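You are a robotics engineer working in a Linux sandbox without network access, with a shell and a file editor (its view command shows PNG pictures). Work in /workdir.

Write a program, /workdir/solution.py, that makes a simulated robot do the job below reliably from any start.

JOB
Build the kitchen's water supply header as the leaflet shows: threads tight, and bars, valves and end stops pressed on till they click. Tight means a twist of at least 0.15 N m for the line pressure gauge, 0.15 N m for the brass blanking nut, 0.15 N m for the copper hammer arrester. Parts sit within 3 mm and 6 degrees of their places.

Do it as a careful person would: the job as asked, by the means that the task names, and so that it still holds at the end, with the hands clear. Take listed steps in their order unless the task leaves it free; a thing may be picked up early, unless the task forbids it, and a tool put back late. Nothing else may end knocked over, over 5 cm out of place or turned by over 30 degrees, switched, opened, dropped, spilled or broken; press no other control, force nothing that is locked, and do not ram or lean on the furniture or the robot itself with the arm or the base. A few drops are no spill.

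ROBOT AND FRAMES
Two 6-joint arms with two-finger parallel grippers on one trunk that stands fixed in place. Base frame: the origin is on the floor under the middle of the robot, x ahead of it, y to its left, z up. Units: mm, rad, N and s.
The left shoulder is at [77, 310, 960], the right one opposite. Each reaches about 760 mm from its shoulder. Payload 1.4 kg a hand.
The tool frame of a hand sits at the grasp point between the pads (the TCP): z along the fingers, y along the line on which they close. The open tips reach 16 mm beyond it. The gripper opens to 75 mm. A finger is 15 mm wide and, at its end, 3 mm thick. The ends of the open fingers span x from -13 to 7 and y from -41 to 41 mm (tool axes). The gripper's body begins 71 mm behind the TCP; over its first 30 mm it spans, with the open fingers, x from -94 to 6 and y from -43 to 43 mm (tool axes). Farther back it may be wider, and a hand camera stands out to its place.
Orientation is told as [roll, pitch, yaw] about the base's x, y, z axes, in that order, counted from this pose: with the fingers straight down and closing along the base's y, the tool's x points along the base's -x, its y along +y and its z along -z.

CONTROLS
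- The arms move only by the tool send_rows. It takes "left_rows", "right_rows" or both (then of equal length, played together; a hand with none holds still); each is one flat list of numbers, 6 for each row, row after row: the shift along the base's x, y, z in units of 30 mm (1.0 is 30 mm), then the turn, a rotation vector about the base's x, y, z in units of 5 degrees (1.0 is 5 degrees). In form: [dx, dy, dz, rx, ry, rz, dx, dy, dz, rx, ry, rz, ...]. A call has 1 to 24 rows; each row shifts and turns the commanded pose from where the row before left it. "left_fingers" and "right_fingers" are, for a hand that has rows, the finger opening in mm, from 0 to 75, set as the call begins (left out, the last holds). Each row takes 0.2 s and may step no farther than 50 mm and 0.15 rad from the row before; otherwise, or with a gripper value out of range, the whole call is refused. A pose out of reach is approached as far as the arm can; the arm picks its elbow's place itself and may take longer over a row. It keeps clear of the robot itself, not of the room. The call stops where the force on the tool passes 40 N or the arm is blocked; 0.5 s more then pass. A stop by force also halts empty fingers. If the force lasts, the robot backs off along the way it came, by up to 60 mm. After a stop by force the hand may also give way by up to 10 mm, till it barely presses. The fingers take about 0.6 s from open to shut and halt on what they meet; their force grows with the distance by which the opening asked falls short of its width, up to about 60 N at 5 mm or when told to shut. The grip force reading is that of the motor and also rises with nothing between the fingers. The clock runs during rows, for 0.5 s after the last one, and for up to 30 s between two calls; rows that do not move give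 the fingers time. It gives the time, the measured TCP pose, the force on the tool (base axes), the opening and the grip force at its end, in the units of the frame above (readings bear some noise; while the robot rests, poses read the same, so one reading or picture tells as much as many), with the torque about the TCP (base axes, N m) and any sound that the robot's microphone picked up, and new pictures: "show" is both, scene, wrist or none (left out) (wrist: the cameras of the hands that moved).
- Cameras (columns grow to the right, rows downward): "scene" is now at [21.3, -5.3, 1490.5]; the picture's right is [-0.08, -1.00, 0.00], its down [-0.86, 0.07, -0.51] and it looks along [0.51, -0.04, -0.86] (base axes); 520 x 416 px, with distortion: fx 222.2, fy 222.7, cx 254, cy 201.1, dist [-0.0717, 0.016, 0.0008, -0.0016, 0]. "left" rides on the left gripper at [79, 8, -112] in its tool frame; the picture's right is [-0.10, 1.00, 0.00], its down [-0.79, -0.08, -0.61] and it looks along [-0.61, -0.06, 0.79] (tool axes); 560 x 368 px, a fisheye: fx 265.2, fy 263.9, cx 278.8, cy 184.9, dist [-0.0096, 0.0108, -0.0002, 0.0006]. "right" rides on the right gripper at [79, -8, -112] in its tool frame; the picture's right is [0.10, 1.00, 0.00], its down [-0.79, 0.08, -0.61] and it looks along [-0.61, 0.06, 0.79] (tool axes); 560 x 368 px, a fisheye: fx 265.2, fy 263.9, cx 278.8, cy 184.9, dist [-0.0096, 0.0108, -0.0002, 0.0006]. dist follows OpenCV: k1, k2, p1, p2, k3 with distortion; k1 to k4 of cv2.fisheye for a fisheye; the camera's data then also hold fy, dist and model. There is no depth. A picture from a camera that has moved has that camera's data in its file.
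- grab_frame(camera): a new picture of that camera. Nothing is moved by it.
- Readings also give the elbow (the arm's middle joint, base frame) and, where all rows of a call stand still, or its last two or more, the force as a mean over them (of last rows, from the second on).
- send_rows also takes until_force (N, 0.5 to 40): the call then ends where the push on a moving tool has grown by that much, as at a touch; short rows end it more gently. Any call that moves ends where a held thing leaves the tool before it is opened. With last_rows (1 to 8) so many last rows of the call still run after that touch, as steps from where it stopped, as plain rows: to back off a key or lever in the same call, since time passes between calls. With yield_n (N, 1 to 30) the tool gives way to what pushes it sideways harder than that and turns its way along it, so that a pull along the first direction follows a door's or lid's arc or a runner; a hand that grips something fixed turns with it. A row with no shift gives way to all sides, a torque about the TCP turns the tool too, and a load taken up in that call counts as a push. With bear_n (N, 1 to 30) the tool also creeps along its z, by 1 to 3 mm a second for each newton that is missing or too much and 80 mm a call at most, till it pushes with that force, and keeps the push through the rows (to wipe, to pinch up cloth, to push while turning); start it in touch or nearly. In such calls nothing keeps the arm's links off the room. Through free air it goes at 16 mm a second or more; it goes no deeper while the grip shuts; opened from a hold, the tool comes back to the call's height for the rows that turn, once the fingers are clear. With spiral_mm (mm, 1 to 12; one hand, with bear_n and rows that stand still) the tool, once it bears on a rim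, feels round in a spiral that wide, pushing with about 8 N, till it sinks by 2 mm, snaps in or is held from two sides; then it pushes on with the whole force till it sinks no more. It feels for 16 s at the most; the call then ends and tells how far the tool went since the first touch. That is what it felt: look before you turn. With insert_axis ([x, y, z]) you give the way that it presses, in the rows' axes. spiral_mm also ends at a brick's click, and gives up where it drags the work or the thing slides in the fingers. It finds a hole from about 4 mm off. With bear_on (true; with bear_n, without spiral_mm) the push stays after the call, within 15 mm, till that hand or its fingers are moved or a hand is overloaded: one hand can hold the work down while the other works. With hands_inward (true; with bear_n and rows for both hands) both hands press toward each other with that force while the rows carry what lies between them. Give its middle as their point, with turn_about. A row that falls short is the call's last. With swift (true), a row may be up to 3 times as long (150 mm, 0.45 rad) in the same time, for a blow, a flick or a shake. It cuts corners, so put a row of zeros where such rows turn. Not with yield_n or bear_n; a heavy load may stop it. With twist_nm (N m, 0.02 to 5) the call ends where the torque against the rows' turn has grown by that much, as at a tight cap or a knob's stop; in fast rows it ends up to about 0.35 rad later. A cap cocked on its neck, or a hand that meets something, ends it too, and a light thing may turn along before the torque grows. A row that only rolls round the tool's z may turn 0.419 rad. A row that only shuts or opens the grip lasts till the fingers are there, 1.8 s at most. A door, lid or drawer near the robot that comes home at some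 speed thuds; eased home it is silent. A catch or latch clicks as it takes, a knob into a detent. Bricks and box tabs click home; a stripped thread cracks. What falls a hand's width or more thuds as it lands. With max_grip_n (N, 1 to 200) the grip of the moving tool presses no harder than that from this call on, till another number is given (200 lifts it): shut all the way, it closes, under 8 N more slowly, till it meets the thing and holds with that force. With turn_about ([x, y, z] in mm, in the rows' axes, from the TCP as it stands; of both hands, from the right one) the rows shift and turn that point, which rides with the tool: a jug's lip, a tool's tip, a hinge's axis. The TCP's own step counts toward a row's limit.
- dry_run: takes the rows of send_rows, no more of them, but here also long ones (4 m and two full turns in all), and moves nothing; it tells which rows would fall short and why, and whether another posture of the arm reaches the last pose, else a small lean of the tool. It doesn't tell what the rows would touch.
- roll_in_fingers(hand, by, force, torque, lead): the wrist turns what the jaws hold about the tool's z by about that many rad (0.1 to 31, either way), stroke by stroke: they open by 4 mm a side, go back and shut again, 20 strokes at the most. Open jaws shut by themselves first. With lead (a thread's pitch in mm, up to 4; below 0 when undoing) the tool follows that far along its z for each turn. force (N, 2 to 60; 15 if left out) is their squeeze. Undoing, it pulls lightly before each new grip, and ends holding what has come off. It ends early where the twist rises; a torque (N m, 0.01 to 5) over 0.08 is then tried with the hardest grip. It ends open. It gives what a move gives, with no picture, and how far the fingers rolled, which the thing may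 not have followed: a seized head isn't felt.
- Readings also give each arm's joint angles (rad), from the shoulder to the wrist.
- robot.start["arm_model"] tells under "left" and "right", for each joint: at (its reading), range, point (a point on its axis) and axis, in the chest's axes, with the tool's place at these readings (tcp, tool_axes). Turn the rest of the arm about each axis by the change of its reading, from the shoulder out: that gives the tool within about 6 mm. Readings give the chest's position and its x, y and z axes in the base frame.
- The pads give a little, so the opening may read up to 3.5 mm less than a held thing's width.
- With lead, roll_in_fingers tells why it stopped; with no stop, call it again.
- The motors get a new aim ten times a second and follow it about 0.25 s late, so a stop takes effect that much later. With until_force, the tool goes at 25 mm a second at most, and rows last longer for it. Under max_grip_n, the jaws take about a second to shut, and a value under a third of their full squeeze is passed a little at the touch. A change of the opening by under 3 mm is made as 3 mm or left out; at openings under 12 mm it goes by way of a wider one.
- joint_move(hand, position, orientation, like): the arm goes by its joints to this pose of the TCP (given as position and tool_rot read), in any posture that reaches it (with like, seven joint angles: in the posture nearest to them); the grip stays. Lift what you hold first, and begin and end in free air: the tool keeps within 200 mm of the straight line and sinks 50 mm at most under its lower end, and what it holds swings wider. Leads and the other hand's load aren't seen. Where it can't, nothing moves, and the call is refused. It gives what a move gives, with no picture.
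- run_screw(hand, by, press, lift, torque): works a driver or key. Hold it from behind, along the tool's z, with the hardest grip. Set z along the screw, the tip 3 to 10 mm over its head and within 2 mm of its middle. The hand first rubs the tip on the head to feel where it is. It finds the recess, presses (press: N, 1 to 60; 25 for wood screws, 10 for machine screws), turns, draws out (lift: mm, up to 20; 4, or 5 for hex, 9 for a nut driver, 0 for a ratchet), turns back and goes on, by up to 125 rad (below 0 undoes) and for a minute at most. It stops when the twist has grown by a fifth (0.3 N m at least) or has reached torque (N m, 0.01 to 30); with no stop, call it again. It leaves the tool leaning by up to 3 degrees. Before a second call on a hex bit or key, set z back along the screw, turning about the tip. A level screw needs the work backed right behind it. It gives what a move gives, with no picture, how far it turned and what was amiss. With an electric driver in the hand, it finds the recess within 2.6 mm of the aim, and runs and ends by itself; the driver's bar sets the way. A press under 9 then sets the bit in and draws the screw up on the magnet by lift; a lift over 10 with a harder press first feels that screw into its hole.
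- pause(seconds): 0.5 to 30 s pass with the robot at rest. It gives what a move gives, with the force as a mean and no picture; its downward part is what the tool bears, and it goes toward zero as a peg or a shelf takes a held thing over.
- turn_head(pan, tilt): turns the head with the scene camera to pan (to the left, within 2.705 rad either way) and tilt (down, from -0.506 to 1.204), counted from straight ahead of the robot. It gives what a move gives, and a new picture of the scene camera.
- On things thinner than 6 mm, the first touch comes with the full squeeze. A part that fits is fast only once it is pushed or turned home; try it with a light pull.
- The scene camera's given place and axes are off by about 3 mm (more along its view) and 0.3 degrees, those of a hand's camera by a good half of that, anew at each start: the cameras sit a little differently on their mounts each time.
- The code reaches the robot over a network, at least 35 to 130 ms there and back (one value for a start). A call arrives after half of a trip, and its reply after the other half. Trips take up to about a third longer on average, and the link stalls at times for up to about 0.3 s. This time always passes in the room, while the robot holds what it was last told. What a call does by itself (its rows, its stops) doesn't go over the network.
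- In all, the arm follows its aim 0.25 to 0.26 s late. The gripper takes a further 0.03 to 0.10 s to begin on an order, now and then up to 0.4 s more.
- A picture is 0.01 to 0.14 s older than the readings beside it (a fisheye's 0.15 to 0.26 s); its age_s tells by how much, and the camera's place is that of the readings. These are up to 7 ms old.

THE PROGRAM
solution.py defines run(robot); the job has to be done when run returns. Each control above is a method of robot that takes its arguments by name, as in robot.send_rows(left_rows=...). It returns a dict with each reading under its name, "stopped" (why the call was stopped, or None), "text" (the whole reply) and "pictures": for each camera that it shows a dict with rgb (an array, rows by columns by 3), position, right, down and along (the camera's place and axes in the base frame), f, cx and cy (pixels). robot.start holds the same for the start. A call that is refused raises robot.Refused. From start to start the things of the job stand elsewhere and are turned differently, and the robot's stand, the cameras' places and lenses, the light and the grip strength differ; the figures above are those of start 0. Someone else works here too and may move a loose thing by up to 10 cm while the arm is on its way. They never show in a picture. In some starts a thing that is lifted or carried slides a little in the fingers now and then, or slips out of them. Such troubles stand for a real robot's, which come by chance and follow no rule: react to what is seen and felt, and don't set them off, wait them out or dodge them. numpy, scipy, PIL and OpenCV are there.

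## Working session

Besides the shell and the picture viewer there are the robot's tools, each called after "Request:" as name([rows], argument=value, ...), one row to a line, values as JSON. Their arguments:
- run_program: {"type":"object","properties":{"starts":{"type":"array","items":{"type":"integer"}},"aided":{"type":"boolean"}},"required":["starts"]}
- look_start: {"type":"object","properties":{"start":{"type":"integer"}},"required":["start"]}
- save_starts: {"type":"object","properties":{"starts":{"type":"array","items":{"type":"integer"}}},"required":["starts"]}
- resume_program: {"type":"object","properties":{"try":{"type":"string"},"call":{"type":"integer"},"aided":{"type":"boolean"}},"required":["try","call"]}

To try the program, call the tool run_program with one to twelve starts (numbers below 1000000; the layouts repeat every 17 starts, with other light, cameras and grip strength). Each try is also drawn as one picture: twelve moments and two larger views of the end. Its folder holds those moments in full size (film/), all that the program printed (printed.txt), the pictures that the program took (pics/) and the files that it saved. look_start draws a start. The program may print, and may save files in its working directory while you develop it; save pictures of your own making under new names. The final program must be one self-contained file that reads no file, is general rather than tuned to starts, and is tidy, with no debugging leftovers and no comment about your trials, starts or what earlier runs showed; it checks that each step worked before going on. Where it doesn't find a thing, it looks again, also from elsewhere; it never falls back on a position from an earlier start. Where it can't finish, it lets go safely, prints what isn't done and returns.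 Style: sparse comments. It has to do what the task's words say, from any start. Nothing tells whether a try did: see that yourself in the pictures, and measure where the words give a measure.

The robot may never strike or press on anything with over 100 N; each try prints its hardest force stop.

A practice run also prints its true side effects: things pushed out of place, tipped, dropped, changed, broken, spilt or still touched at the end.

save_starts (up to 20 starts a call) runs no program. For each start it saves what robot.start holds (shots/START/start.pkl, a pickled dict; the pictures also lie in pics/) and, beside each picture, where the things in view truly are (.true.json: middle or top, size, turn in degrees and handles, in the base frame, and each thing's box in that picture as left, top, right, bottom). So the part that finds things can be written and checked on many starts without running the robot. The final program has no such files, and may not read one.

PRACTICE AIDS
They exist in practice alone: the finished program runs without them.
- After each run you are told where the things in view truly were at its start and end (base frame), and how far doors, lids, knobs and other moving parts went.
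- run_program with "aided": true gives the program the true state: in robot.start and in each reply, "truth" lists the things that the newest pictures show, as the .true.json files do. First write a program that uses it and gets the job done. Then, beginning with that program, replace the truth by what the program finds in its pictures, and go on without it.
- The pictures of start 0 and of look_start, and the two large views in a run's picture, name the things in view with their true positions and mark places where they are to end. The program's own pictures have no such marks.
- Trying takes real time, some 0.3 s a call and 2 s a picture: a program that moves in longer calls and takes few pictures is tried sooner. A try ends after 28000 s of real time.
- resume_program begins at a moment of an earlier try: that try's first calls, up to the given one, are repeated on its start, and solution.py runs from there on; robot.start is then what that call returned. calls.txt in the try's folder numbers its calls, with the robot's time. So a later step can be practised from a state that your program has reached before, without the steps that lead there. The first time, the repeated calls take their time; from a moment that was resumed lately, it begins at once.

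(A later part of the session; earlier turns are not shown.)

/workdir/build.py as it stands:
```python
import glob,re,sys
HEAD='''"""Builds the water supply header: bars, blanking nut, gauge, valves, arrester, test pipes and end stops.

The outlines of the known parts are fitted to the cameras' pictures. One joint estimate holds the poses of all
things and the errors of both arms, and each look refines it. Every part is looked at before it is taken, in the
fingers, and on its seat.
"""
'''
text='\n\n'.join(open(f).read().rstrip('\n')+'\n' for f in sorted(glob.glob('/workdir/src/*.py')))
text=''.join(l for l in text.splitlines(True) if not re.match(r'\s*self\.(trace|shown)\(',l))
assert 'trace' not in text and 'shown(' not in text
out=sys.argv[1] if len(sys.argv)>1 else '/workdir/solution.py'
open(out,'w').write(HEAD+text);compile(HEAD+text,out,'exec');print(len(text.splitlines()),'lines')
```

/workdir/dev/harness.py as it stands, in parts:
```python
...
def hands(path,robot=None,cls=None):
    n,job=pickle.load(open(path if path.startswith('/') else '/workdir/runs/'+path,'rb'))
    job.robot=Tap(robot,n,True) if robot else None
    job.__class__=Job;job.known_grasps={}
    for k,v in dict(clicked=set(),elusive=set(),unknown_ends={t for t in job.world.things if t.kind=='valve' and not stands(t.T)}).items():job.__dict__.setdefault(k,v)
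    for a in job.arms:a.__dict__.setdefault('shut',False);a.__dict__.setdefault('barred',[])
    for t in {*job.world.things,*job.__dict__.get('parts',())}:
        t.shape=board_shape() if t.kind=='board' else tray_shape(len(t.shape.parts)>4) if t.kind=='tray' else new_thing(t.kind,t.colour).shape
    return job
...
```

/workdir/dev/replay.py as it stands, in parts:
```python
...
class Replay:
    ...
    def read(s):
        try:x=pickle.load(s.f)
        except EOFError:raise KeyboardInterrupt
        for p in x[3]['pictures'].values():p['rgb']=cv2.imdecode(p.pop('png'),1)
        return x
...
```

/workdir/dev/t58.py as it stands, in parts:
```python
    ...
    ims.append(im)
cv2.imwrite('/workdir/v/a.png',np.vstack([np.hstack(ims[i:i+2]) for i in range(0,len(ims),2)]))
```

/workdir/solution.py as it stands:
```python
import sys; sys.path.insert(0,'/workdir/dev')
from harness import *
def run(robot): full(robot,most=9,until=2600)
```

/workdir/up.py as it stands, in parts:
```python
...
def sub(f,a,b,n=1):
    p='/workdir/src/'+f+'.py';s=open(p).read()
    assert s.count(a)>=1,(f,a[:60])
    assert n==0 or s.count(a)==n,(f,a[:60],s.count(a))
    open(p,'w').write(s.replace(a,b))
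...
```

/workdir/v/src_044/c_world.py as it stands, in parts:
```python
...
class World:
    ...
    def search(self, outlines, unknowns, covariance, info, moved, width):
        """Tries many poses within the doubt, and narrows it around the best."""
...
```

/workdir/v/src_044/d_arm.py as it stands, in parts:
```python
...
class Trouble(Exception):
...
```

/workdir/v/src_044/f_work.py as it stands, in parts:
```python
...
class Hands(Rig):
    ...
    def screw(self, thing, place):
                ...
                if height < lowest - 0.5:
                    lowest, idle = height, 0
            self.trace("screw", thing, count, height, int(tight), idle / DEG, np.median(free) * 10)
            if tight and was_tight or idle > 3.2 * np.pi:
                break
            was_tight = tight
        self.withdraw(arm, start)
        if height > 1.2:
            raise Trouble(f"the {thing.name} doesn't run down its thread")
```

```bash
cd /workdir; cat src/e_plan.py; sed -n 1,60p src/a_base.py
```

```text
# ---------------------------------------------------------------- choosing grasps

PINCH, SHALLOW_PINCH, TIP, NIP = np.array([[-1, 0, 8], [1, 0, 11.5], [1.5, 0, 16], [8, 0, 19]])
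YAWS = np.arange(36) * 10 * DEG
SPINS = np.array([upright(0, yaw) for yaw in YAWS])
TURNED = (np.arange(36)[:, None] + np.arange(36)) % 36
WIDTHS = dict(bar=15.4, nut=27, gauge=49.2, arrester=24.6, valve=26, pipe=15.4, stop=24.6)
HEIGHTS = dict(nut=(14, 17, 20), gauge=(39, 43), arrester=(45, 60, 75), valve=(40, 46, 52), pipe=(52, 60, 68), stop=(16, 20))
LYING_HEIGHTS = dict(nut=(11.5, 14, 17), gauge=(39, 43), arrester=(21, 33, 45, 60, 75, 88),
                     valve=(2, 15, 29, 40, 46, 53.6, 56), pipe=(7, 20, 37, 52, 60, 68), stop=(13, 16, 20))
THREADED, KEYED = ("nut", "gauge", "arrester"), ("bar", "valve")


def stands(T):
    return T[2, 2] > 0.95


def lies(T):
    return abs(T[2, 2]) < 0.7


def spin_between(A, B):
    """The turn about a thing's axis that brings one grasp of it nearest to another."""
    M = B[:3, :3] @ A[:3, :3].T
    return upright(0, np.arctan2(M[1, 0] - M[0, 1], M[0, 0] + M[1, 1]))


def would_roll(thing, T):
    """A valve that lies free rolls till its lever is level or lower."""
    return thing.kind == "valve" and not thing.holder and lies(T) and 0.15 < T[2, 0] < 0.75


def end_over_end(thing, T):
    return T @ pose(EZ * 2 * thing.shape.middle[2], rot(EX * np.pi))


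def span(thing, grasp):
    """How wide a thing is between the pads: across it, or from end to end."""
    return 2 * thing.shape.middle[2] if abs(grasp[2, 1]) > 0.8 else WIDTHS[thing.kind]


def hides_lever(arm, thing, grasps, degrees):
    """Only from the front does the hand's camera tell well how a valve's lever is turned."""
    return (thing.kind == "valve") & (unit((grasps @ arm.given_mount)[..., :2, 3])[..., 0] < np.cos(degrees * DEG))


def pinch_points(thing, standing):
    """Where the pads may take a thing, and what speaks against each place."""
    if thing.kind == "bar":
        return [((PORTS[i], 0, 41), 0) for i in (1, 2) if FITTINGS[thing.colour][i] == "valve"]
    if standing:
        return [((0, 0, z), 0.25 * i * i) for i, z in enumerate(HEIGHTS[thing.kind])]
    return [((0, 0, z), float(not 3 < z < 2 * thing.shape.middle[2] - 3)) for z in LYING_HEIGHTS[thing.kind]]


def over_stroke(costs, steps):
    """The worst cost on a clockwise stroke of so many yaw steps."""
    return costs[..., (np.arange(36)[:, None] - np.arange(steps + 1)) % 36].max(-1)


def best(costs):
    return np.unravel_index(costs.argmin(), costs.shape)


class Grasps:
    """The ways to hold a thing, each at all yaws around it, with a cost for each."""

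    def __init__(self, thing, standing):
        tilts = np.arange(0, 76, 5) if standing else np.arange(-180, 180, 7.5)
        pinches = [(PINCH, 0)] + [(SHALLOW_PINCH, 1 if standing else 2)] * (not standing or thing.kind in ("nut", "stop"))
        ways = [(pose(point) @ SPINS @ tool_pose(0, 0, tilt * DEG) @ pose(-pinch), cost + more)
                for point, cost in pinch_points(thing, standing) for pinch, more in pinches for tilt in tilts]
        if not standing and thing.kind in ("valve", "stop", "nut"):
            ways += [(pose(EZ * thing.shape.middle[2]) @ SPINS @ pose(R=rot(EX * way * np.pi / 2) @ FINGERS_DOWN) @ pose(-pinch), 1 + more)
                     for way in (1, -1) for pinch, more in pinches + [(TIP, 6), (NIP, 12)]]
        self.poses = np.array([poses for poses, _ in ways])
        self.widths = np.array([span(thing, G) for G in self.poses[:, 0]])
        hands = {width: [hand_shape(width + spare) for spare in (5, 16)] for width in set(self.widths)}
        room = np.array([np.min([hand.distance((thing.shape.skin - G[:, None, :3, 3]) @ G[:, :3, :3]) for hand in hands[width]], (0, 2))
                         for G, width in zip(self.poses, self.widths)])
        self.base = np.where(room > 0.3, np.array([cost for _, cost in ways])[:, None], np.inf)

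    def around(self, arm, T, relief):
        """What speaks against each grasp of a thing at this pose, from the reach and the room there."""
        tools = T @ self.poses
        tilt, lean = np.arccos(np.clip(-tools[..., 2, 2], -1, 1)), abs(tools[..., 2, 1])
        ease, room, able = np.zeros(tilt.shape), np.zeros(tilt.shape), (tilt < 76 * DEG) & (lean < 0.45)
        ease[able] = np.minimum(arm.ease(tools[able]), arm.ease(pose(EZ * 35) @ tools[able]) + 2)
        for width in set(self.widths):
            able = (ease > 1) & (self.widths == width)[:, None]
            room[able] = arm.room(tools[able], relief, hand_points(width + 7, arm.sign))
        awkward = 0.2 * tilt ** 2 + 8 * lean ** 2
        awkward += 30 * sum(norm((tools - barred) * [50, 50, 50, 1], axis=(-2, -1)) < 22 for barred in arm.barred)
        with np.errstate(divide="ignore"):
            return (5 / np.maximum(ease - 1, 0)) ** 2 + (4 / np.maximum(room, 0)) ** 2 + awkward


class Leg:
    """One trip of a thing in one hand; it ends at the thing's place or at a rest on the way."""

    def __init__(self, cost, start, arm, grasp, end, final):
        self.cost, self.start, self.arm, self.grasp, self.end, self.final = cost, start, arm, grasp, end, final


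def rests(thing, board, relief, any_way):
    """Free places on the bench where a thing can be left for a new grasp, each with a cost for every spin about its axis."""
    def free(poses, footprint):
        points = np.array([apply(T, footprint) for T in poses])
        x, y, _ = np.moveaxis(points - board.p, -1, 0)
        clear = (relief.over(points)[..., -1] < board.p[2] - 16) & (x > -228) & (abs(y) < 530)
        return list(itertools.compress(poses, clear.all(1)))

    def thinned(poses, count):
        return poses[::len(poses) // count + 1]

    if thing.kind == "bar":
        poses = [upright(board.p + [x, y, -18], yaw) for x in (-205, -170, -135, -70) for y in range(-510, 511, 60) for yaw in YAWS[::3]]
        return [(T, np.where(YAWS > 0, np.inf, 0)) for T in thinned(free(poses, thing.shape.skin), 60)]
    poses = [upright(board.p + [x, y, -18]) for x in (-150, -190) for y in range(-160, 161, 40)]
    spots = free(poses, RING * WIDTHS[thing.kind] * 0.7)
    if not any_way:
        return [(T, np.zeros(36)) for T in spots]
    found = [(T, np.zeros(36)) for T in thinned(spots, 6)]
    if thing.kind in ("valve", "stop", "nut", "gauge") and thing.T[2, 2] < -0.7:
        found += [(end_over_end(thing, T), np.zeros(36)) for T in thinned(spots, 4)]
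    on_side = pose(EZ * WIDTHS[thing.kind] / 2, rot(EY * np.pi / 2)) @ pose(-EZ * thing.shape.middle[2])
    beds = free(poses, RING * thing.shape.reach) or free([shifted(T, -19 * EX) for T in poses], RING * 37)
    for spot, yaw in itertools.product(thinned(beds, 3), YAWS[::3]):
        T = spot @ upright(0, yaw) @ on_side
        rolls = (abs((T @ SPINS)[:, 2, 0] + 0.17) > 0.2) & (thing.kind == "valve")
        found.append((T, np.where(rolls, np.inf, 1 + np.sin(yaw) ** 2)))
    return found


def first_leg(arms, thing, starts, grasps, goal, board, relief, toll):
    """The first trip on the cheapest way from one of the starts to the goal, by rests that each cost a toll."""
    def costs(T):
        return np.array([grasps.around(arm, T, relief) for arm in arms], np.float32)

    taking, stations = np.array([grasps.base + costs(T) for T in starts]), []
    spins = np.where((YAWS > 0) & (thing.kind in KEYED), np.inf, 0)
    eyes = (goal @ grasps.poses @ arms[0].given_mount)[..., :3, 3]
    blind = 30 * hides_lever(arms[0], thing, grasps.poses, 44) + 1.5 * relief.hides(apply(goal, EZ * 22), eyes)
    ends = [(goal, over_stroke(costs(goal), 3 * (thing.kind in THREADED)) + blind, spins)]
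    for count in range(5):
        onward = np.min([(table[..., TURNED[:, left < np.inf]] + left[left < np.inf]).min(-1, initial=np.inf)
                         for _, table, left in ends], 0)
        if count == 4 or (taking + onward).min() < 1 + toll * (count + 1):
            break
        stations = stations or [(T, costs(T), extra) for T, extra in rests(thing, board, relief, not stands(thing.T))]
        leaving = (grasps.base + onward).astype(np.float32)
        useful = np.isfinite(leaving).any(-1)
        ends[1:] = [(T, table, toll + extra + (table[useful][:, TURNED] + leaving[useful][:, None]).min((0, 2), initial=np.inf))
                    for T, table, extra in stations]
    start, a, n, i = best(taking + onward)
    end, spin = best(np.array([table[a, n, TURNED[i]] + left for _, table, left in ends]))
    return Leg((taking + onward).min(), starts[start], arms[a], grasps.poses[n, i], ends[end][0] @ SPINS[spin], end == 0)


def better_spots(arms, thing, grasps, board, relief):
    """The free shifts along the ground that bring a thing to where it can be gripped; the best first."""
    middle, skin, found = apply(thing.T, thing.shape.middle), thing.shape.skin, []
    core = apply(thing.T, skin - 10 * (skin - thing.shape.middle) / np.ptp(skin, axis=0))
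    for way in RING:
        level = bottom = apply(thing.T, skin)[:, 2].min()
        for length in range(5, 116, 5):
            ground = relief.over(core + way * length)[:, 0].max()
            if ground > level + 4 or (middle + way * length - board.p)[0] < -190:
                break
            level = min(level, ground)
            if length in (25, 60, 115):
                T = shifted(thing.T, way * length + EZ * (level - bottom))
                found.append((min((grasps.base + grasps.around(arm, T, relief)).min() for arm in arms) + length / 40, way * length))
    return [shift for cost, shift in sorted(found, key=lambda spot: spot[0]) if cost < np.inf]


def raking(arms, thing, shift, relief, relief_without):
    """The cost, the arm, the pose behind a thing and the sweep by which shut fingers best give it this shift."""
    middle, skin, way = apply(thing.T, thing.shape.middle), apply(thing.T, thing.shape.skin), unit(shift)
    behind = middle - way * ((middle - skin) @ way).max()
    places = np.array(list(itertools.product((7, 12, 18, 26), (-4, 0, 4))))
    turns = np.array([tool_pose(0, yaw, tilt * DEG) @ pose(R=rot(EX * lean * DEG)) @ pose(-TIP)
                      for yaw in YAWS[::2] for tilt in range(-48, 73, 12) for lean in range(-45, 46, 15)])
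    starts = np.concatenate([pose(behind - way * back + EZ * up) @ turns for back, up in places])
    sweeps = np.repeat([pose(shift + way * (back - 4)) - pose() for back, _ in places], len(turns), 0)
    choices = []
    for arm in arms:
        hand = hand_points(7, arm.sign)
        leeway = np.min([arm.ease(tools) for tools in (starts, starts + sweeps, pose(EZ * 25) @ starts)], 0)
        for part in np.r_[0, np.linspace(1, 0.1, 10)]:
            able = leeway > 1
            leeway[able] = np.minimum(leeway[able], arm.room((starts + part * sweeps)[able], relief_without if part else relief, hand))
        costs = np.where(leeway > 1, 30 / np.maximum(leeway, 1) + np.repeat(places @ [0.2, 0.3], len(turns)) + 2 * starts[:, 2, 2], np.inf)
        choices.append((costs.min(), arm, starts[costs.argmin()], sweeps[costs.argmin(), :3, 3]))
    return min(choices, key=lambda choice: choice[0])
import copy
import itertools

import cv2
import numpy as np
from numpy.linalg import norm
from scipy.spatial import ConvexHull
from scipy.spatial.transform import Rotation

DEG = np.pi / 180
EX, EY, EZ = np.eye(3)
FINGERS_DOWN = np.diag([-1.0, 1.0, -1.0])


# ---------------------------------------------------------------- geometry

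def unit(v):
    v = np.asarray(v, float)
    return v / (norm(v, axis=-1, keepdims=True) + 1e-12)


def cross(a, b):
    a, b = np.asarray(a, float), np.asarray(b, float)
    return a[..., [1, 2, 0]] * b[..., [2, 0, 1]] - a[..., [2, 0, 1]] * b[..., [1, 2, 0]]


def skew(v):
    return np.array([[0, -v[2], v[1]], [v[2], 0, -v[0]], [-v[1], v[0], 0.0]])


def rot(w):
    return cv2.Rodrigues(np.array(w, float))[0]


def rotvec(R):
    return Rotation.from_matrix(R).as_rotvec()


def pose(p=(0, 0, 0), R=None):
    T = np.eye(4)
    T[:3, 3] = p
    if R is not None:
        T[:3, :3] = R
    return T


def inverse(T):
    return pose(-T[:3, :3].T @ T[:3, 3], T[:3, :3].T)


def apply(T, points):
    return np.asarray(points, float) @ T[:3, :3].T + T[:3, 3]


def carried(poses, points):
    return points @ np.swapaxes(poses[..., :3, :3], -1, -2) + poses[..., None, :3, 3]


def nudged(T, step):
    return pose(T[:3, 3] + step[:3], rot(step[3:]) @ T[:3, :3])
```

```bash
cd /workdir; cp solution.py v/stub_full.py; python3 build.py; grep -n "open(\|import \|truth" solution.py | head -20; cp solution.py v/built_045.py
```

```text
2262 lines
7:import copy
8:import itertools
10:import cv2
11:import numpy as np
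12:from numpy.linalg import norm
13:from scipy.spatial import ConvexHull
14:from scipy.spatial.transform import Rotation
```

Request:
run_program(starts=[202,203,204,205,206,207,208,209], aided=false)

```text
start 202: the program ran to its end; ended at 1507 s after 932 calls; force stops 0; side effects: none; picture: runs/045_start202/film.png
truly, at the start (base frame, mm): red test pipe middle [428.0, -218.0, 787.0], turned -94.0 degrees; red test pipe middle [596.0, -229.0, 787.0], turned -94.0 degrees; blue test pipe middle [484.0, -222.0, 787.0], turned -94.0 degrees; blue test pipe middle [652.0, -232.0, 787.0], turned -94.0 degrees; blue test pipe middle [540.0, -225.0, 787.0], turned -94.0 degrees; red header bar middle [542.0, 437.0, 773.0], turned -3.0 degrees; red push-fit valve middle [424.0, -290.0, 779.0], turned -4.0 degrees; brass end stop middle [424.0, 300.0, 763.0], turned -93.0 degrees; red push-fit valve middle [591.0, -300.0, 779.0], turned -4.0 degrees; brass end stop middle [592.0, 293.0, 763.0], turned -93.0 degrees; blue header bar middle [531.0, -363.0, 773.0], turned -4.0 degrees; blue push-fit valve middle [479.0, -294.0, 779.0], turned -4.0 degrees; brass end stop middle [480.0, 298.0, 763.0], turned -93.0 degrees; blue push-fit valve middle [647.0, -304.0, 779.0], turned -4.0 degrees; brass end stop middle [648.0, 290.0, 763.0], turned -93.0 degrees; blue push-fit valve middle [535.0, -297.0, 779.0], turned -4.0 degrees
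truly, at the end (base frame, mm): red test pipe middle [638.0, 80.0, 868.0], turned -67.0 degrees; red test pipe middle [638.0, 140.0, 868.0], turned -131.0 degrees; blue test pipe middle [539.0, 80.0, 868.0], turned -9.0 degrees; blue test pipe middle [539.0, 140.0, 868.0], turned -82.0 degrees; blue test pipe middle [538.0, 20.0, 868.0], turned -55.0 degrees; red header bar middle [638.0, 61.0, 789.0], turned -90.0 degrees; red push-fit valve middle [632.0, 80.0, 823.0], turned -91.0 degrees; brass end stop middle [538.0, 20.0, 900.0], turned -27.0 degrees; red push-fit valve middle [632.0, 140.0, 823.0], turned -90.0 degrees; brass end stop middle [638.0, 80.0, 900.0], turned -97.0 degrees; blue header bar middle [538.0, 61.0, 789.0], turned -90.0 degrees; blue push-fit valve middle [532.0, 20.0, 823.0], turned -90.0 degrees; brass end stop middle [638.0, 140.0, 900.0], turned -38.0 degrees; blue push-fit valve middle [532.0, 140.0, 823.0], turned -90.0 degrees; brass end stop middle [539.0, 140.0, 900.0], turned -110.0 degrees; blue push-fit valve middle [532.0, 80.0, 823.0], turned -90.0 degrees
The header is built.

start 203: the program ran to its end; ended at 1387 s after 863 calls; force stops 0; side effects: none; picture: runs/045_start203/film.png
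truly, at the start (base frame, mm): red test pipe middle [371.0, -258.0, 787.0], turned -97.0 degrees; red test pipe middle [538.0, -278.0, 787.0], turned -97.0 degrees; blue test pipe middle [426.0, -265.0, 787.0], turned -97.0 degrees; blue test pipe middle [593.0, -284.0, 787.0], turned -97.0 degrees; blue test pipe middle [482.0, -271.0, 787.0], turned -97.0 degrees; red header bar middle [479.0, 375.0, 773.0], turned 0.0 degrees; red push-fit valve middle [362.0, -330.0, 779.0], turned -7.0 degrees; brass end stop middle [368.0, 233.0, 763.0], turned -90.0 degrees; red push-fit valve middle [529.0, -349.0, 779.0], turned -7.0 degrees; brass end stop middle [536.0, 233.0, 763.0], turned -90.0 degrees; blue header bar middle [465.0, -408.0, 773.0], turned -7.0 degrees; blue push-fit valve middle [418.0, -336.0, 779.0], turned -7.0 degrees; brass end stop middle [424.0, 233.0, 763.0], turned -90.0 degrees; blue push-fit valve middle [585.0, -356.0, 779.0], turned -7.0 degrees; brass end stop middle [592.0, 233.0, 763.0], turned -90.0 degrees; blue push-fit valve middle [473.0, -343.0, 779.0], turned -7.0 degrees
truly, at the end (base frame, mm): red test pipe middle [588.0, 30.0, 868.0], turned -64.0 degrees; red test pipe middle [588.0, 90.0, 868.0], turned -140.0 degrees; blue test pipe middle [488.0, 30.0, 868.0], turned -129.0 degrees; blue test pipe middle [488.0, 90.0, 868.0], turned -90.0 degrees; blue test pipe middle [488.0, -30.0, 868.0], turned -128.0 degrees; red header bar middle [588.0, 11.0, 789.0], turned -90.0 degrees; red push-fit valve middle [582.0, 30.0, 823.0], turned -90.0 degrees; brass end stop middle [488.0, 90.0, 900.0], turned -60.0 degrees; red push-fit valve middle [582.0, 90.0, 823.0], turned -90.0 degrees; brass end stop middle [588.0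, 30.0, 900.0], turned -124.0 degrees; blue header bar middle [488.0, 11.0, 789.0], turned -90.0 degrees; blue push-fit valve middle [482.0, 30.0, 823.0], turned -91.0 degrees; brass end stop middle [488.0, 30.0, 900.0], turned 172.0 degrees; blue push-fit valve middle [482.0, 90.0, 823.0], turned -94.0 degrees; brass end stop middle [488.0, -30.0, 900.0], turned -127.0 degrees; blue push-fit valve middle [482.0, -30.0, 823.0], turned -91.0 degrees
The header is built.

start 204: the program ran to its end; ended at 1474 s after 893 calls; force stops 1, the hardest at 40 N; side effects: none; picture: runs/045_start204/film.png
truly, at the start (base frame, mm): red test pipe middle [367.0, -225.0, 787.0], turned -91.0 degrees; red test pipe middle [535.0, -227.0, 787.0], turned -91.0 degrees; blue test pipe middle [423.0, -226.0, 787.0], turned -91.0 degrees; blue test pipe middle [591.0, -228.0, 787.0], turned -91.0 degrees; blue test pipe middle [479.0, -226.0, 787.0], turned -91.0 degrees; red header bar middle [461.0, 421.0, 773.0], turned 6.0 degrees; red push-fit valve middle [319.0, -287.0, 755.0], turned -164.0 degrees; brass end stop middle [365.0, 268.0, 763.0], turned -84.0 degrees; red push-fit valve middle [535.0, -299.0, 779.0], turned -1.0 degrees; brass end stop middle [532.0, 285.0, 763.0], turned -84.0 degrees; blue header bar middle [477.0, -364.0, 773.0], turned -1.0 degrees; blue push-fit valve middle [423.0, -298.0, 779.0], turned -1.0 degrees; brass end stop middle [420.0, 274.0, 763.0], turned -84.0 degrees; blue push-fit valve middle [591.0, -300.0, 779.0], turned -1.0 degrees; brass end stop middle [588.0, 290.0, 763.0], turned -84.0 degrees; blue push-fit valve middle [479.0, -298.0, 779.0], turned -1.0 degrees
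truly, at the end (base frame, mm): red test pipe middle [588.0, 30.0, 868.0], turned -62.0 degrees; red test pipe middle [589.0, 90.0, 868.0], turned -129.0 degrees; blue test pipe middle [489.0, 30.0, 868.0], turned -17.0 degrees; blue test pipe middle [489.0, 90.0, 868.0], turned -72.0 degrees; blue test pipe middle [488.0, -31.0, 868.0], turned -40.0 degrees; red header bar middle [588.0, 11.0, 789.0], turned -90.0 degrees; red push-fit valve middle [582.0, 90.0, 823.0], turned -90.0 degrees; brass end stop middle [489.0, 90.0, 900.0], turned 168.0 degrees; red push-fit valve middle [582.0, 30.0, 823.0], turned -89.0 degrees; brass end stop middle [588.0, 30.0, 900.0], turned -150.0 degrees; blue header bar middle [488.0, 11.0, 789.0], turned -90.0 degrees; blue push-fit valve middle [482.0, 30.0, 823.0], turned -90.0 degrees; brass end stop middle [489.0, 30.0, 900.0], turned 179.0 degrees; blue push-fit valve middle [482.0, 90.0, 823.0], turned -90.0 degrees; brass end stop middle [488.0, -31.0, 900.0], turned -130.0 degrees; blue push-fit valve middle [482.0, -30.0, 823.0], turned -90.0 degrees
pressing the red valve: stopped in row 3 (left hand): the force on the tool passed its limit at 40 N (the readings are from after the stop); the commanded pose is now the measured one
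the left arm can't reach [585. -87. 878.]
The header is built.

start 205: the program ran to its end; ended at 1523 s after 910 calls; force stops 0; side effects: none; picture: runs/045_start205/film.png
truly, at the start (base frame, mm): red test pipe middle [373.0, -218.0, 787.0], turned -97.0 degrees; red test pipe middle [540.0, -238.0, 787.0], turned -97.0 degrees; blue test pipe middle [428.0, -225.0, 787.0], turned -97.0 degrees; blue test pipe middle [595.0, -245.0, 787.0], turned -97.0 degrees; blue test pipe middle [484.0, -231.0, 787.0], turned -97.0 degrees; red header bar middle [456.0, 388.0, 773.0], turned 1.0 degrees; red push-fit valve middle [364.0, -289.0, 779.0], turned -7.0 degrees; brass end stop middle [348.0, 244.0, 763.0], turned -89.0 degrees; red push-fit valve middle [531.0, -309.0, 779.0], turned -7.0 degrees; brass end stop middle [516.0, 248.0, 763.0], turned -89.0 degrees; blue header bar middle [467.0, -368.0, 773.0], turned -7.0 degrees; blue push-fit valve middle [420.0, -296.0, 779.0], turned -7.0 degrees; brass end stop middle [404.0, 245.0, 763.0], turned -89.0 degrees; blue push-fit valve middle [587.0, -316.0, 779.0], turned -7.0 degrees; brass end stop middle [572.0, 249.0, 763.0], turned -89.0 degrees; blue push-fit valve middle [475.0, -303.0, 779.0], turned -7.0 degrees
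truly, at the end (base frame, mm): red test pipe middle [588.0, 30.0, 868.0], turned -70.0 degrees; red test pipe middle [589.0, 89.0, 868.0], turned -161.0 degrees; blue test pipe middle [488.0, 30.0, 868.0], turned -135.0 degrees; blue test pipe middle [488.0, 89.0, 868.0], turned -79.0 degrees; blue test pipe middle [488.0, -30.0, 868.0], turned -39.0 degrees; red header bar middle [588.0, 11.0, 789.0], turned -90.0 degrees; red push-fit valve middle [582.0, 90.0, 823.0], turned -90.0 degrees; brass end stop middle [488.0, 89.0, 900.0], turned 169.0 degrees; red push-fit valve middle [582.0, 30.0, 823.0], turned -92.0 degrees; brass end stop middle [588.0, 30.0, 900.0], turned -70.0 degrees; blue header bar middle [488.0, 11.0, 789.0], turned -90.0 degrees; blue push-fit valve middle [482.0, -30.0, 823.0], turned -90.0 degrees; brass end stop middle [488.0, 30.0, 900.0], turned 86.0 degrees; blue push-fit valve middle [482.0, 90.0, 823.0], turned -91.0 degrees; brass end stop middle [488.0, -31.0, 900.0], turned -128.0 degrees; blue push-fit valve middle [482.0, 30.0, 823.0], turned -90.0 degrees
stopped in row 3 (left hand): the held thing left the tool; the commanded pose is now the measured one
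the gauge isn't in the fingers
stopped in row 7 (left hand): the held thing left the tool; the commanded pose is now the measured one
the stop isn't in the fingers
stopped in row 9 (left hand): the held thing left the tool; the commanded pose is now the measured one
the stop isn't in the fingers
The header is built.

start 206: the program ran to its end; ended at 1419 s after 857 calls; force stops 0; side effects: none; picture: runs/045_start206/film.png
truly, at the start (base frame, mm): red test pipe middle [376.0, -206.0, 787.0], turned -95.0 degrees; red test pipe middle [543.0, -221.0, 787.0], turned -95.0 degrees; blue test pipe middle [432.0, -211.0, 787.0], turned -95.0 degrees; blue test pipe middle [599.0, -227.0, 787.0], turned -95.0 degrees; blue test pipe middle [488.0, -216.0, 787.0], turned -95.0 degrees; red header bar middle [467.0, 409.0, 773.0], turned 1.0 degrees; red push-fit valve middle [356.0, -267.0, 763.0], turned 171.0 degrees; brass end stop middle [359.0, 265.0, 763.0], turned -89.0 degrees; red push-fit valve middle [537.0, -293.0, 779.0], turned -5.0 degrees; brass end stop middle [527.0, 268.0, 763.0], turned -89.0 degrees; blue header bar middle [474.0, -353.0, 773.0], turned -5.0 degrees; blue push-fit valve middle [425.0, -283.0, 779.0], turned -5.0 degrees; brass end stop middle [415.0, 266.0, 763.0], turned -89.0 degrees; blue push-fit valve middle [593.0, -298.0, 779.0], turned -5.0 degrees; brass end stop middle [583.0, 270.0, 763.0], turned -89.0 degrees; blue push-fit valve middle [481.0, -288.0, 779.0], turned -5.0 degrees
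truly, at the end (base frame, mm): red test pipe middle [588.0, 80.0, 868.0], turned -63.0 degrees; red test pipe middle [589.0, 140.0, 868.0], turned -138.0 degrees; blue test pipe middle [488.0, 80.0, 868.0], turned -3.0 degrees; blue test pipe middle [488.0, 140.0, 868.0], turned -59.0 degrees; blue test pipe middle [488.0, 19.0, 868.0], turned -19.0 degrees; red header bar middle [588.0, 61.0, 789.0], turned -90.0 degrees; red push-fit valve middle [582.0, 140.0, 823.0], turned -91.0 degrees; brass end stop middle [488.0, 140.0, 900.0], turned -22.0 degrees; red push-fit valve middle [582.0, 80.0, 823.0], turned -90.0 degrees; brass end stop middle [588.0, 80.0, 900.0], turned -156.0 degrees; blue header bar middle [488.0, 61.0, 789.0], turned -90.0 degrees; blue push-fit valve middle [482.0, 20.0, 823.0], turned -90.0 degrees; brass end stop middle [488.0, 80.0, 900.0], turned -33.0 degrees; blue push-fit valve middle [482.0, 140.0, 823.0], turned -91.0 degrees; brass end stop middle [488.0, 19.0, 900.0], turned -129.0 degrees; blue push-fit valve middle [482.0, 80.0, 823.0], turned -90.0 degrees
The header is built.

start 207: the program ran to its end; ended at 1374 s after 835 calls; force stops 0; side effects: none; picture: runs/045_start207/film.png
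truly, at the start (base frame, mm): red test pipe middle [373.0, -213.0, 787.0], turned -92.0 degrees; red test pipe middle [541.0, -220.0, 787.0], turned -92.0 degrees; blue test pipe middle [429.0, -215.0, 787.0], turned -92.0 degrees; blue test pipe middle [597.0, -222.0, 787.0], turned -92.0 degrees; blue test pipe middle [485.0, -217.0, 787.0], turned -92.0 degrees; red header bar middle [470.0, 356.0, 773.0], turned 4.0 degrees; red push-fit valve middle [370.0, -285.0, 779.0], turned -2.0 degrees; brass end stop middle [370.0, 206.0, 763.0], turned -86.0 degrees; red push-fit valve middle [538.0, -292.0, 779.0], turned -2.0 degrees; brass end stop middle [537.0, 219.0, 763.0], turned -86.0 degrees; blue header bar middle [479.0, -355.0, 773.0], turned -2.0 degrees; blue push-fit valve middle [426.0, -287.0, 779.0], turned -2.0 degrees; brass end stop middle [426.0, 211.0, 763.0], turned -86.0 degrees; blue push-fit valve middle [594.0, -294.0, 779.0], turned -2.0 degrees; brass end stop middle [593.0, 223.0, 763.0], turned -86.0 degrees; blue push-fit valve middle [482.0, -289.0, 779.0], turned -2.0 degrees
truly, at the end (base frame, mm): red test pipe middle [588.0, 29.0, 868.0], turned -73.0 degrees; red test pipe middle [588.0, 90.0, 868.0], turned -135.0 degrees; blue test pipe middle [488.0, 30.0, 868.0], turned -8.0 degrees; blue test pipe middle [488.0, 89.0, 868.0], turned -78.0 degrees; blue test pipe middle [488.0, -30.0, 868.0], turned -85.0 degrees; red header bar middle [588.0, 11.0, 789.0], turned -90.0 degrees; red push-fit valve middle [582.0, 30.0, 823.0], turned -90.0 degrees; brass end stop middle [488.0, 89.0, 900.0], turned -21.0 degrees; red push-fit valve middle [582.0, 90.0, 823.0], turned -90.0 degrees; brass end stop middle [588.0,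 29.0, 900.0], turned -162.0 degrees; blue header bar middle [488.0, 11.0, 789.0], turned -90.0 degrees; blue push-fit valve middle [482.0, -30.0, 823.0], turned -90.0 degrees; brass end stop middle [488.0, 30.0, 900.0], turned -38.0 degrees; blue push-fit valve middle [482.0, 90.0, 823.0], turned -90.0 degrees; brass end stop middle [488.0, -30.0, 900.0], turned -119.0 degrees; blue push-fit valve middle [482.0, 30.0, 823.0], turned -91.0 degrees
the gauge isn't where it was
The header is built.

start 208: the program ran to its end; ended at 1420 s after 877 calls; force stops 0; side effects: none; picture: runs/045_start208/film.png
truly, at the start (base frame, mm): red test pipe middle [368.0, -292.0, 787.0], turned -87.0 degrees; red test pipe middle [536.0, -283.0, 787.0], turned -87.0 degrees; blue test pipe middle [424.0, -289.0, 787.0], turned -87.0 degrees; blue test pipe middle [592.0, -280.0, 787.0], turned -87.0 degrees; blue test pipe middle [480.0, -286.0, 787.0], turned -87.0 degrees; red header bar middle [479.0, 325.0, 773.0], turned 0.0 degrees; red push-fit valve middle [354.0, -351.0, 763.0], turned -177.0 degrees; brass end stop middle [330.0, 136.0, 753.0], turned 56.0 degrees; red push-fit valve middle [540.0, -355.0, 779.0], turned 3.0 degrees; brass end stop middle [536.0, 183.0, 763.0], turned -90.0 degrees; blue header bar middle [487.0, -424.0, 773.0], turned 3.0 degrees; blue push-fit valve middle [428.0, -361.0, 779.0], turned 3.0 degrees; brass end stop middle [424.0, 183.0, 763.0], turned -90.0 degrees; blue push-fit valve middle [596.0, -352.0, 779.0], turned 3.0 degrees; brass end stop middle [592.0, 183.0, 763.0], turned -90.0 degrees; blue push-fit valve middle [484.0, -358.0, 779.0], turned 3.0 degrees
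truly, at the end (base frame, mm): red test pipe middle [588.0, -20.0, 868.0], turned 5.0 degrees; red test pipe middle [588.0, 40.0, 868.0], turned -140.0 degrees; blue test pipe middle [488.0, -20.0, 868.0], turned -42.0 degrees; blue test pipe middle [488.0, 40.0, 868.0], turned -76.0 degrees; blue test pipe middle [488.0, -80.0, 868.0], turned -77.0 degrees; red header bar middle [588.0, -39.0, 789.0], turned -90.0 degrees; red push-fit valve middle [582.0, 40.0, 823.0], turned -90.0 degrees; brass end stop middle [488.0, -80.0, 900.0], turned 27.0 degrees; red push-fit valve middle [582.0, -20.0, 823.0], turned -89.0 degrees; brass end stop middle [488.0, -20.0, 900.0], turned -112.0 degrees; blue header bar middle [488.0, -39.0, 789.0], turned -90.0 degrees; blue push-fit valve middle [482.0, -20.0, 823.0], turned -90.0 degrees; brass end stop middle [588.0, -20.0, 900.0], turned -119.0 degrees; blue push-fit valve middle [482.0, 40.0, 823.0], turned -89.0 degrees; brass end stop middle [488.0, 40.0, 900.0], turned -109.0 degrees; blue push-fit valve middle [482.0, -80.0, 823.0], turned -90.0 degrees
The header is built.

start 209: the program ran to its end; ended at 1461 s after 869 calls; force stops 0; side effects: none; picture: runs/045_start209/film.png
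truly, at the start (base frame, mm): red test pipe middle [354.0, -190.0, 787.0], turned -85.0 degrees; red test pipe middle [521.0, -177.0, 787.0], turned -85.0 degrees; blue test pipe middle [410.0, -185.0, 787.0], turned -85.0 degrees; blue test pipe middle [577.0, -172.0, 787.0], turned -85.0 degrees; blue test pipe middle [466.0, -181.0, 787.0], turned -85.0 degrees; red header bar middle [494.0, 473.0, 773.0], turned 2.0 degrees; red push-fit valve middle [341.0, -249.0, 763.0], turned 163.0 degrees; brass end stop middle [387.0, 328.0, 763.0], turned -88.0 degrees; red push-fit valve middle [527.0, -248.0, 779.0], turned 5.0 degrees; brass end stop middle [555.0, 332.0, 763.0], turned -88.0 degrees; blue header bar middle [474.0, -358.0, 770.0], turned -10.0 degrees; blue push-fit valve middle [416.0, -257.0, 779.0], turned 5.0 degrees; brass end stop middle [443.0, 329.0, 763.0], turned -88.0 degrees; blue push-fit valve middle [583.0, -244.0, 779.0], turned 5.0 degrees; brass end stop middle [611.0, 334.0, 763.0], turned -88.0 degrees; blue push-fit valve middle [471.0, -253.0, 779.0], turned 5.0 degrees
truly, at the end (base frame, mm): red test pipe middle [588.0, 130.0, 868.0], turned -48.0 degrees; red test pipe middle [588.0, 190.0, 868.0], turned -38.0 degrees; blue test pipe middle [488.0, 130.0, 868.0], turned -47.0 degrees; blue test pipe middle [488.0, 190.0, 868.0], turned -123.0 degrees; blue test pipe middle [488.0, 70.0, 868.0], turned -1.0 degrees; red header bar middle [588.0, 111.0, 789.0], turned -90.0 degrees; red push-fit valve middle [582.0, 190.0, 823.0], turned -90.0 degrees; brass end stop middle [488.0, 70.0, 900.0], turned -50.0 degrees; red push-fit valve middle [582.0, 130.0, 823.0], turned -90.0 degrees; brass end stop middle [588.0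, 130.0, 900.0], turned -109.0 degrees; blue header bar middle [488.0, 111.0, 789.0], turned -90.0 degrees; blue push-fit valve middle [482.0, 70.0, 823.0], turned -92.0 degrees; brass end stop middle [488.0, 130.0, 900.0], turned -167.0 degrees; blue push-fit valve middle [482.0, 190.0, 823.0], turned -89.0 degrees; brass end stop middle [488.0, 190.0, 900.0], turned -92.0 degrees; blue push-fit valve middle [482.0, 130.0, 823.0], turned -91.0 degrees
The header is built.
```

```bash
cd /workdir; cat > dev/ends.py <<'E'
import sys,glob,cv2,numpy as np
tiles=[]
for d in sorted(glob.glob('/workdir/runs/'+sys.argv[1]+'_start*')):
    im=cv2.imread(d+'/film.png')
    c=im[660:860,200:470]
    c=cv2.resize(c,None,fx=1.5,fy=1.5,interpolation=cv2.INTER_CUBIC)
    f=sorted(glob.glob(d+'/film/*.png'))[-1]
    im=cv2.imread(f);h,w=im.shape[:2]
    c=cv2.resize(im[int(h*.27):int(h*.62),int(w*.32):int(w*.68)],(420,326),interpolation=cv2.INTER_CUBIC)
    cv2.putText(c,d.split('/')[-1]+' '+f.split('/')[-1],(4,16),0,.5,(0,255,255),2);tiles.append(c)
while len(tiles)%4:tiles.append(tiles[0]*0)
cv2.imwrite('/workdir/v/a.png',np.vstack([np.hstack(tiles[i:i+4]) for i in range(0,len(tiles),4)]))
E
python3 dev/ends.py 045
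```

```text
(no output)
```

View /workdir/v/a.png

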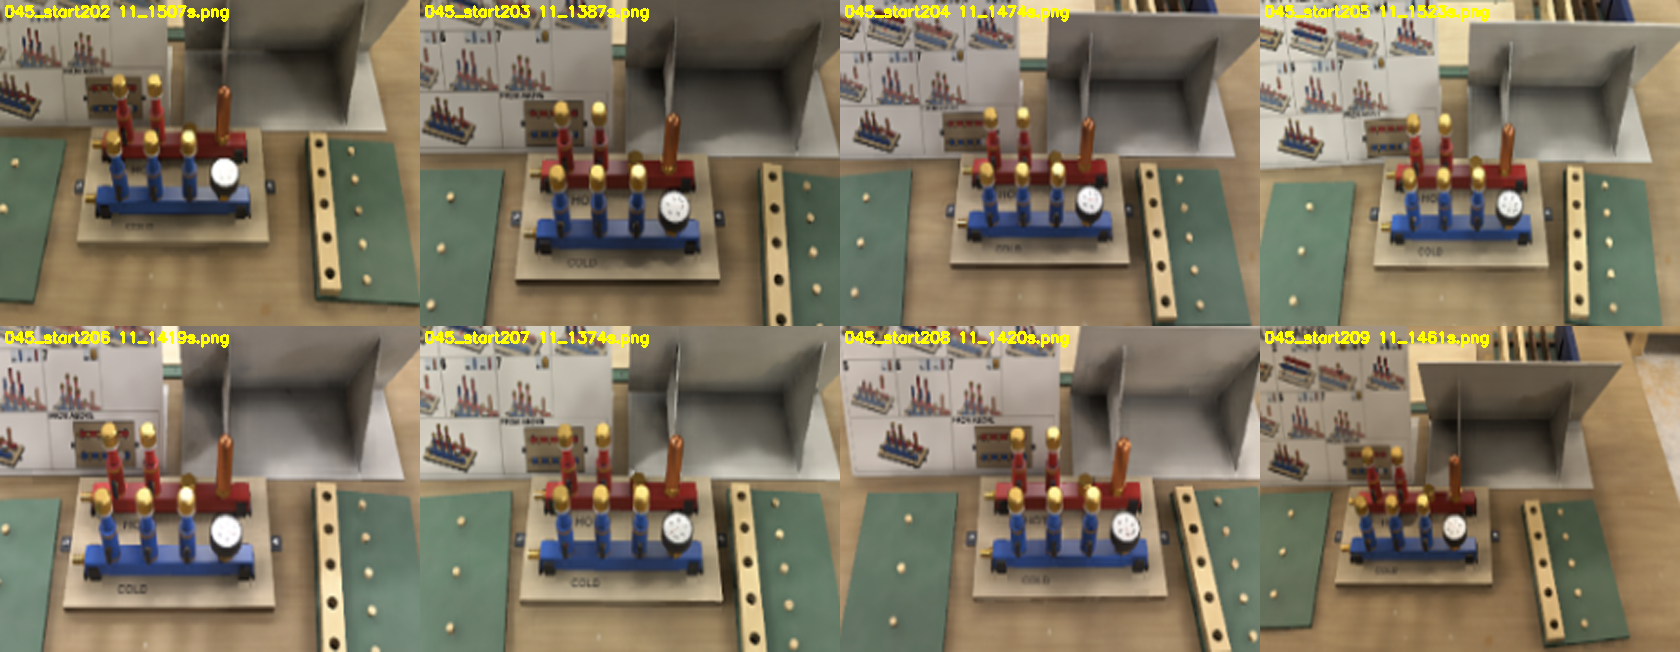

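```bash
cd /workdir; cat > /tmp/s2.py <<'E'
import glob,re
import numpy as np
rows=[]
for f in sorted(glob.glob('runs/03[0-9]*/log.txt')+glob.glob('runs/04*/log.txt')):
    L=open(f).read().splitlines()
    cur=None
    out=[]
    for l in L:
        m=re.search(r' screw (\w+) (\d+) (\S+) (\d) (\S+) (\S+)',l)
        t=re.search(r' turn \w+ \[.*?\] (\S+) (\S+) \[',l)
        if ' stroke ' in l: cur=dict(tw=[],sc=[]);out.append(cur)
        if t and cur: cur['tw'].append(float(t[2]))
        if m and cur: cur['sc'].append((m[1],int(m[2]),float(m[3]),int(m[4]),float(m[5]),float(m[6])))
    for c in out:
        if len(c['sc'])<2: continue
        k,n,h,t,idle,free=c['sc'][-1]
        rows.append((f.split('/')[1],k,n,h,t,c['sc'][-2][3],idle,free,max(c['tw'][-4:]),c['tw'][-8:]))
for k in('nut','gauge','arrester'):
    R=[r for r in rows if r[1]==k]
    print(k,len(R),'tight twice',sum(r[4] and r[5] for r in R),'excess pct',np.percentile([r[8]-r[7] for r in R],[0,5,50,95,100]).round(1),'h',np.percentile([r[3] for r in R],[0,5,50,95,100]).round(1))
    for r in R:
        if not(r[4] and r[5]):print('   ',r)
E
python3 /tmp/s2.py | cut -c1-200
```

```text
nut 56 tight twice 56 excess pct [ 3.6  4.1  5.9 10.3 13.5] h [-1.2 -1.   0.1  0.6  0.7]
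gauge 55 tight twice 55 excess pct [ 5.7  7.1 12.1 16.4 19. ] h [-1.  -0.7 -0.2  0.2  0.3]
arrester 53 tight twice 53 excess pct [ 4.   4.5  6.4  9.  10.3] h [-1.2 -0.8 -0.2  0.3  0.5]
```

```bash
cd /workdir; cat runs/0*/log.txt | grep -o "heard: [^]']*" | sort | uniq -c | sort -rn | head; grep -l crack runs/*/log.txt runs/*/printed.txt | head; awk '/stroke gauge/{on=1} /checkpoint 03/{on=0} on' runs/044_start186/log.txt | tail -32 | cut -c1-150
```

```text
    750 heard: snap
      4 heard: thud
      1 heard: thud, thud
  #362 look gauge q [70, 72, 72] [490.8 -93.  793.9] [  0.1   0.5 177.9]
  #362 t=638.5 screw gauge 10 0.6 0 0.0 0.7
  #364 t=641.7 turn right [ 0.5  1.5  1.6  0.7  0.1 -0.1] 0.7 0.9 [7.9 2.  2.6] 48.9
  #365 t=642.7 turn right [0.8 1.5 1.5 0.6 0.1 0.3] 0.8 0.9 [2.8 1.4 2.4] 48.9
  #366 t=643.8 turn right [1.  1.4 1.4 0.6 0.  0.5] 0.3 0.4 [ 2.8 -1.   2.6] 48.9
  #367 t=644.8 turn right [ 1.1  1.3  1.7  0.5 -0.1  0.4] 1.5 1.6 [8.3 2.6 2.5] 48.9
  #368 t=645.8 turn right [ 1.   1.1  1.1  0.6 -0.2  0.3] 0.6 0.6 [ 1.4 -0.3  1.9] 48.9
  #369 t=646.9 turn right [ 1.5  0.9  1.2  0.5 -0.1  0.6] 0.9 1.0 [ 4.8 -0.1  1.6] 48.9
  #370 t=647.9 turn right [ 1.7  0.7  0.9  0.3 -0.   0.2] 1.0 1.0 [ 0.4 -0.9  1.3] 48.9
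  #371 t=648.9 turn right [ 1.7  0.4  0.7  0.3 -0.1  0.3] 0.6 0.6 [ 0.  -1.   0.7] 48.9
  #372 t=650.0 turn right [ 1.6  0.1  0.6  0.3 -0.2  0.1] 1.0 1.0 [-0.9 -1.   1.6] 48.9
  #373 t=651.0 turn right [ 1.5  0.1  0.3  0.3 -0.3  0.2] 0.8 0.8 [-3.2 -2.5  2.5] 48.9
  #374 t=652.0 turn right [ 1.7 -0.1  0.4  0.2 -0.2  0.2] 0.2 0.2 [-3.4 -2.7  2.3] 48.9
  #375 t=653.1 turn right [1.5 0.2 0.9 0.2 0.1 0.2] 0.9 0.9 [ 0.9 -1.6  3. ] 48.9
  #376 t=654.1 turn right [ 1.   0.   0.5  0.2 -0.1  0.3] 0.8 0.9 [-2.7 -2.1  3.5] 48.9
  #377 t=655.2 turn right [ 1.3  0.1  0.6  0.1 -0.  -0. ] 1.2 1.4 [-4.2 -4.3  1.2] 48.9
  #378 t=656.3 turn right [1.  0.2 0.6 0.1 0.  0.4] 1.2 1.4 [-5.6 -4.3  2.8] 48.9
  #381 look gauge q [71, 65, 69] [490.7 -92.9 793.4] [-0.3  0.3 57.7]
  #381 t=661.7 screw gauge 11 0.1 0 0.0 0.7
  #383 t=665.0 turn right [0.1 1.  1.3 0.5 0.3 0.1] 0.8 0.8 [-1.7 -1.7  3.5] 48.9
  #384 t=666.0 turn right [ 0.1  1.3  2.   0.7 -0.  -0.2] 1.1 1.3 [9.7 1.7 4.1] 48.9
  #385 t=667.0 turn right [-0.   1.5  1.4  0.8 -0.   0.6] 0.4 0.4 [3.3 1.5 3.7] 48.9
  #386 t=668.2 turn right [ 0.3  1.2  1.3  0.8 -0.2  0.7] 0.5 0.6 [6.5 1.1 3.1] 48.9
  #387 t=669.2 turn right [ 0.5  1.3  1.3  0.7 -0.   0.9] 1.1 1.1 [1.9 0.2 3.4] 48.9
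  #388 t=670.3 turn right [ 0.8  0.8  1.2  0.7 -0.3  1. ] 2.1 2.1 [3.4 0.7 2.8] 48.9
  #389 t=671.3 turn right [ 0.7  0.5  0.9  0.5 -0.3  1.6] 2.6 2.6 [-3.1 -1.4  4. ] 48.9
  #390 t=672.3 turn right [ 0.9  0.5  1.3  0.4 -0.4  3.1] 7.1 7.1 [ 2.2 -1.   4.6] 48.9
  #393 look gauge q [72, 71, 60] [490.7 -92.8 793.1] [-0.3 -0.  -2.7]
  #393 t=675.8 screw gauge 12 -0.2 1 64.0 0.7
  #395 t=678.8 turn right [ 0.4  0.6 -1.6 -0.3 -1.   3.7] 8.3 8.5 [8.2 0.2 5.3] 49.0
  #398 look gauge q [71, 70, 57] [490.8 -92.9 793.1] [-0.4  0.1 -2.9]
  #398 t=681.4 screw gauge 13 -0.2 1 72.0 0.7
```

```bash
cd /workdir; cat > /tmp/u1.py <<'E'
from up import *
sub('f_work','''            raise Trouble(f"the {thing.name} doesn't run down its thread")''','''            raise Trouble(f"the {thing.name} doesn't run down its thread")
        if not tight:
            raise Trouble(f"the {thing.name} isn't tight yet")''')
E
PYTHONPATH=. python3 /tmp/u1.py; tail -12 src/f_work.py; cp v/stub_full.py solution.py; cat solution.py; rm -rf v/src_046; cp -r src v/src_046; cd dev; python3 mock.py 025_start74/ck_stock.pkl 2>&1 | grep -E "Error|line|^[a-z]" | head; df -h /workdir | tail -1
```

```text
                height = height_over(thing, place())
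                if height < lowest - 0.5:
                    lowest, idle = height, 0
            self.trace("screw", thing, count, height, int(tight), idle / DEG, np.median(free) * 10)
            if tight and was_tight or idle > 3.2 * np.pi:
                break
            was_tight = tight
        self.withdraw(arm, start)
        if height > 1.2:
            raise Trouble(f"the {thing.name} doesn't run down its thread")
        if not tight:
            raise Trouble(f"the {thing.name} isn't tight yet")
import sys; sys.path.insert(0,'/workdir/dev')
from harness import *
def run(robot): full(robot,most=9,until=2600)
something is in the way at the gauge
/dev/vda        252G  9.8G   72G  12% /
```

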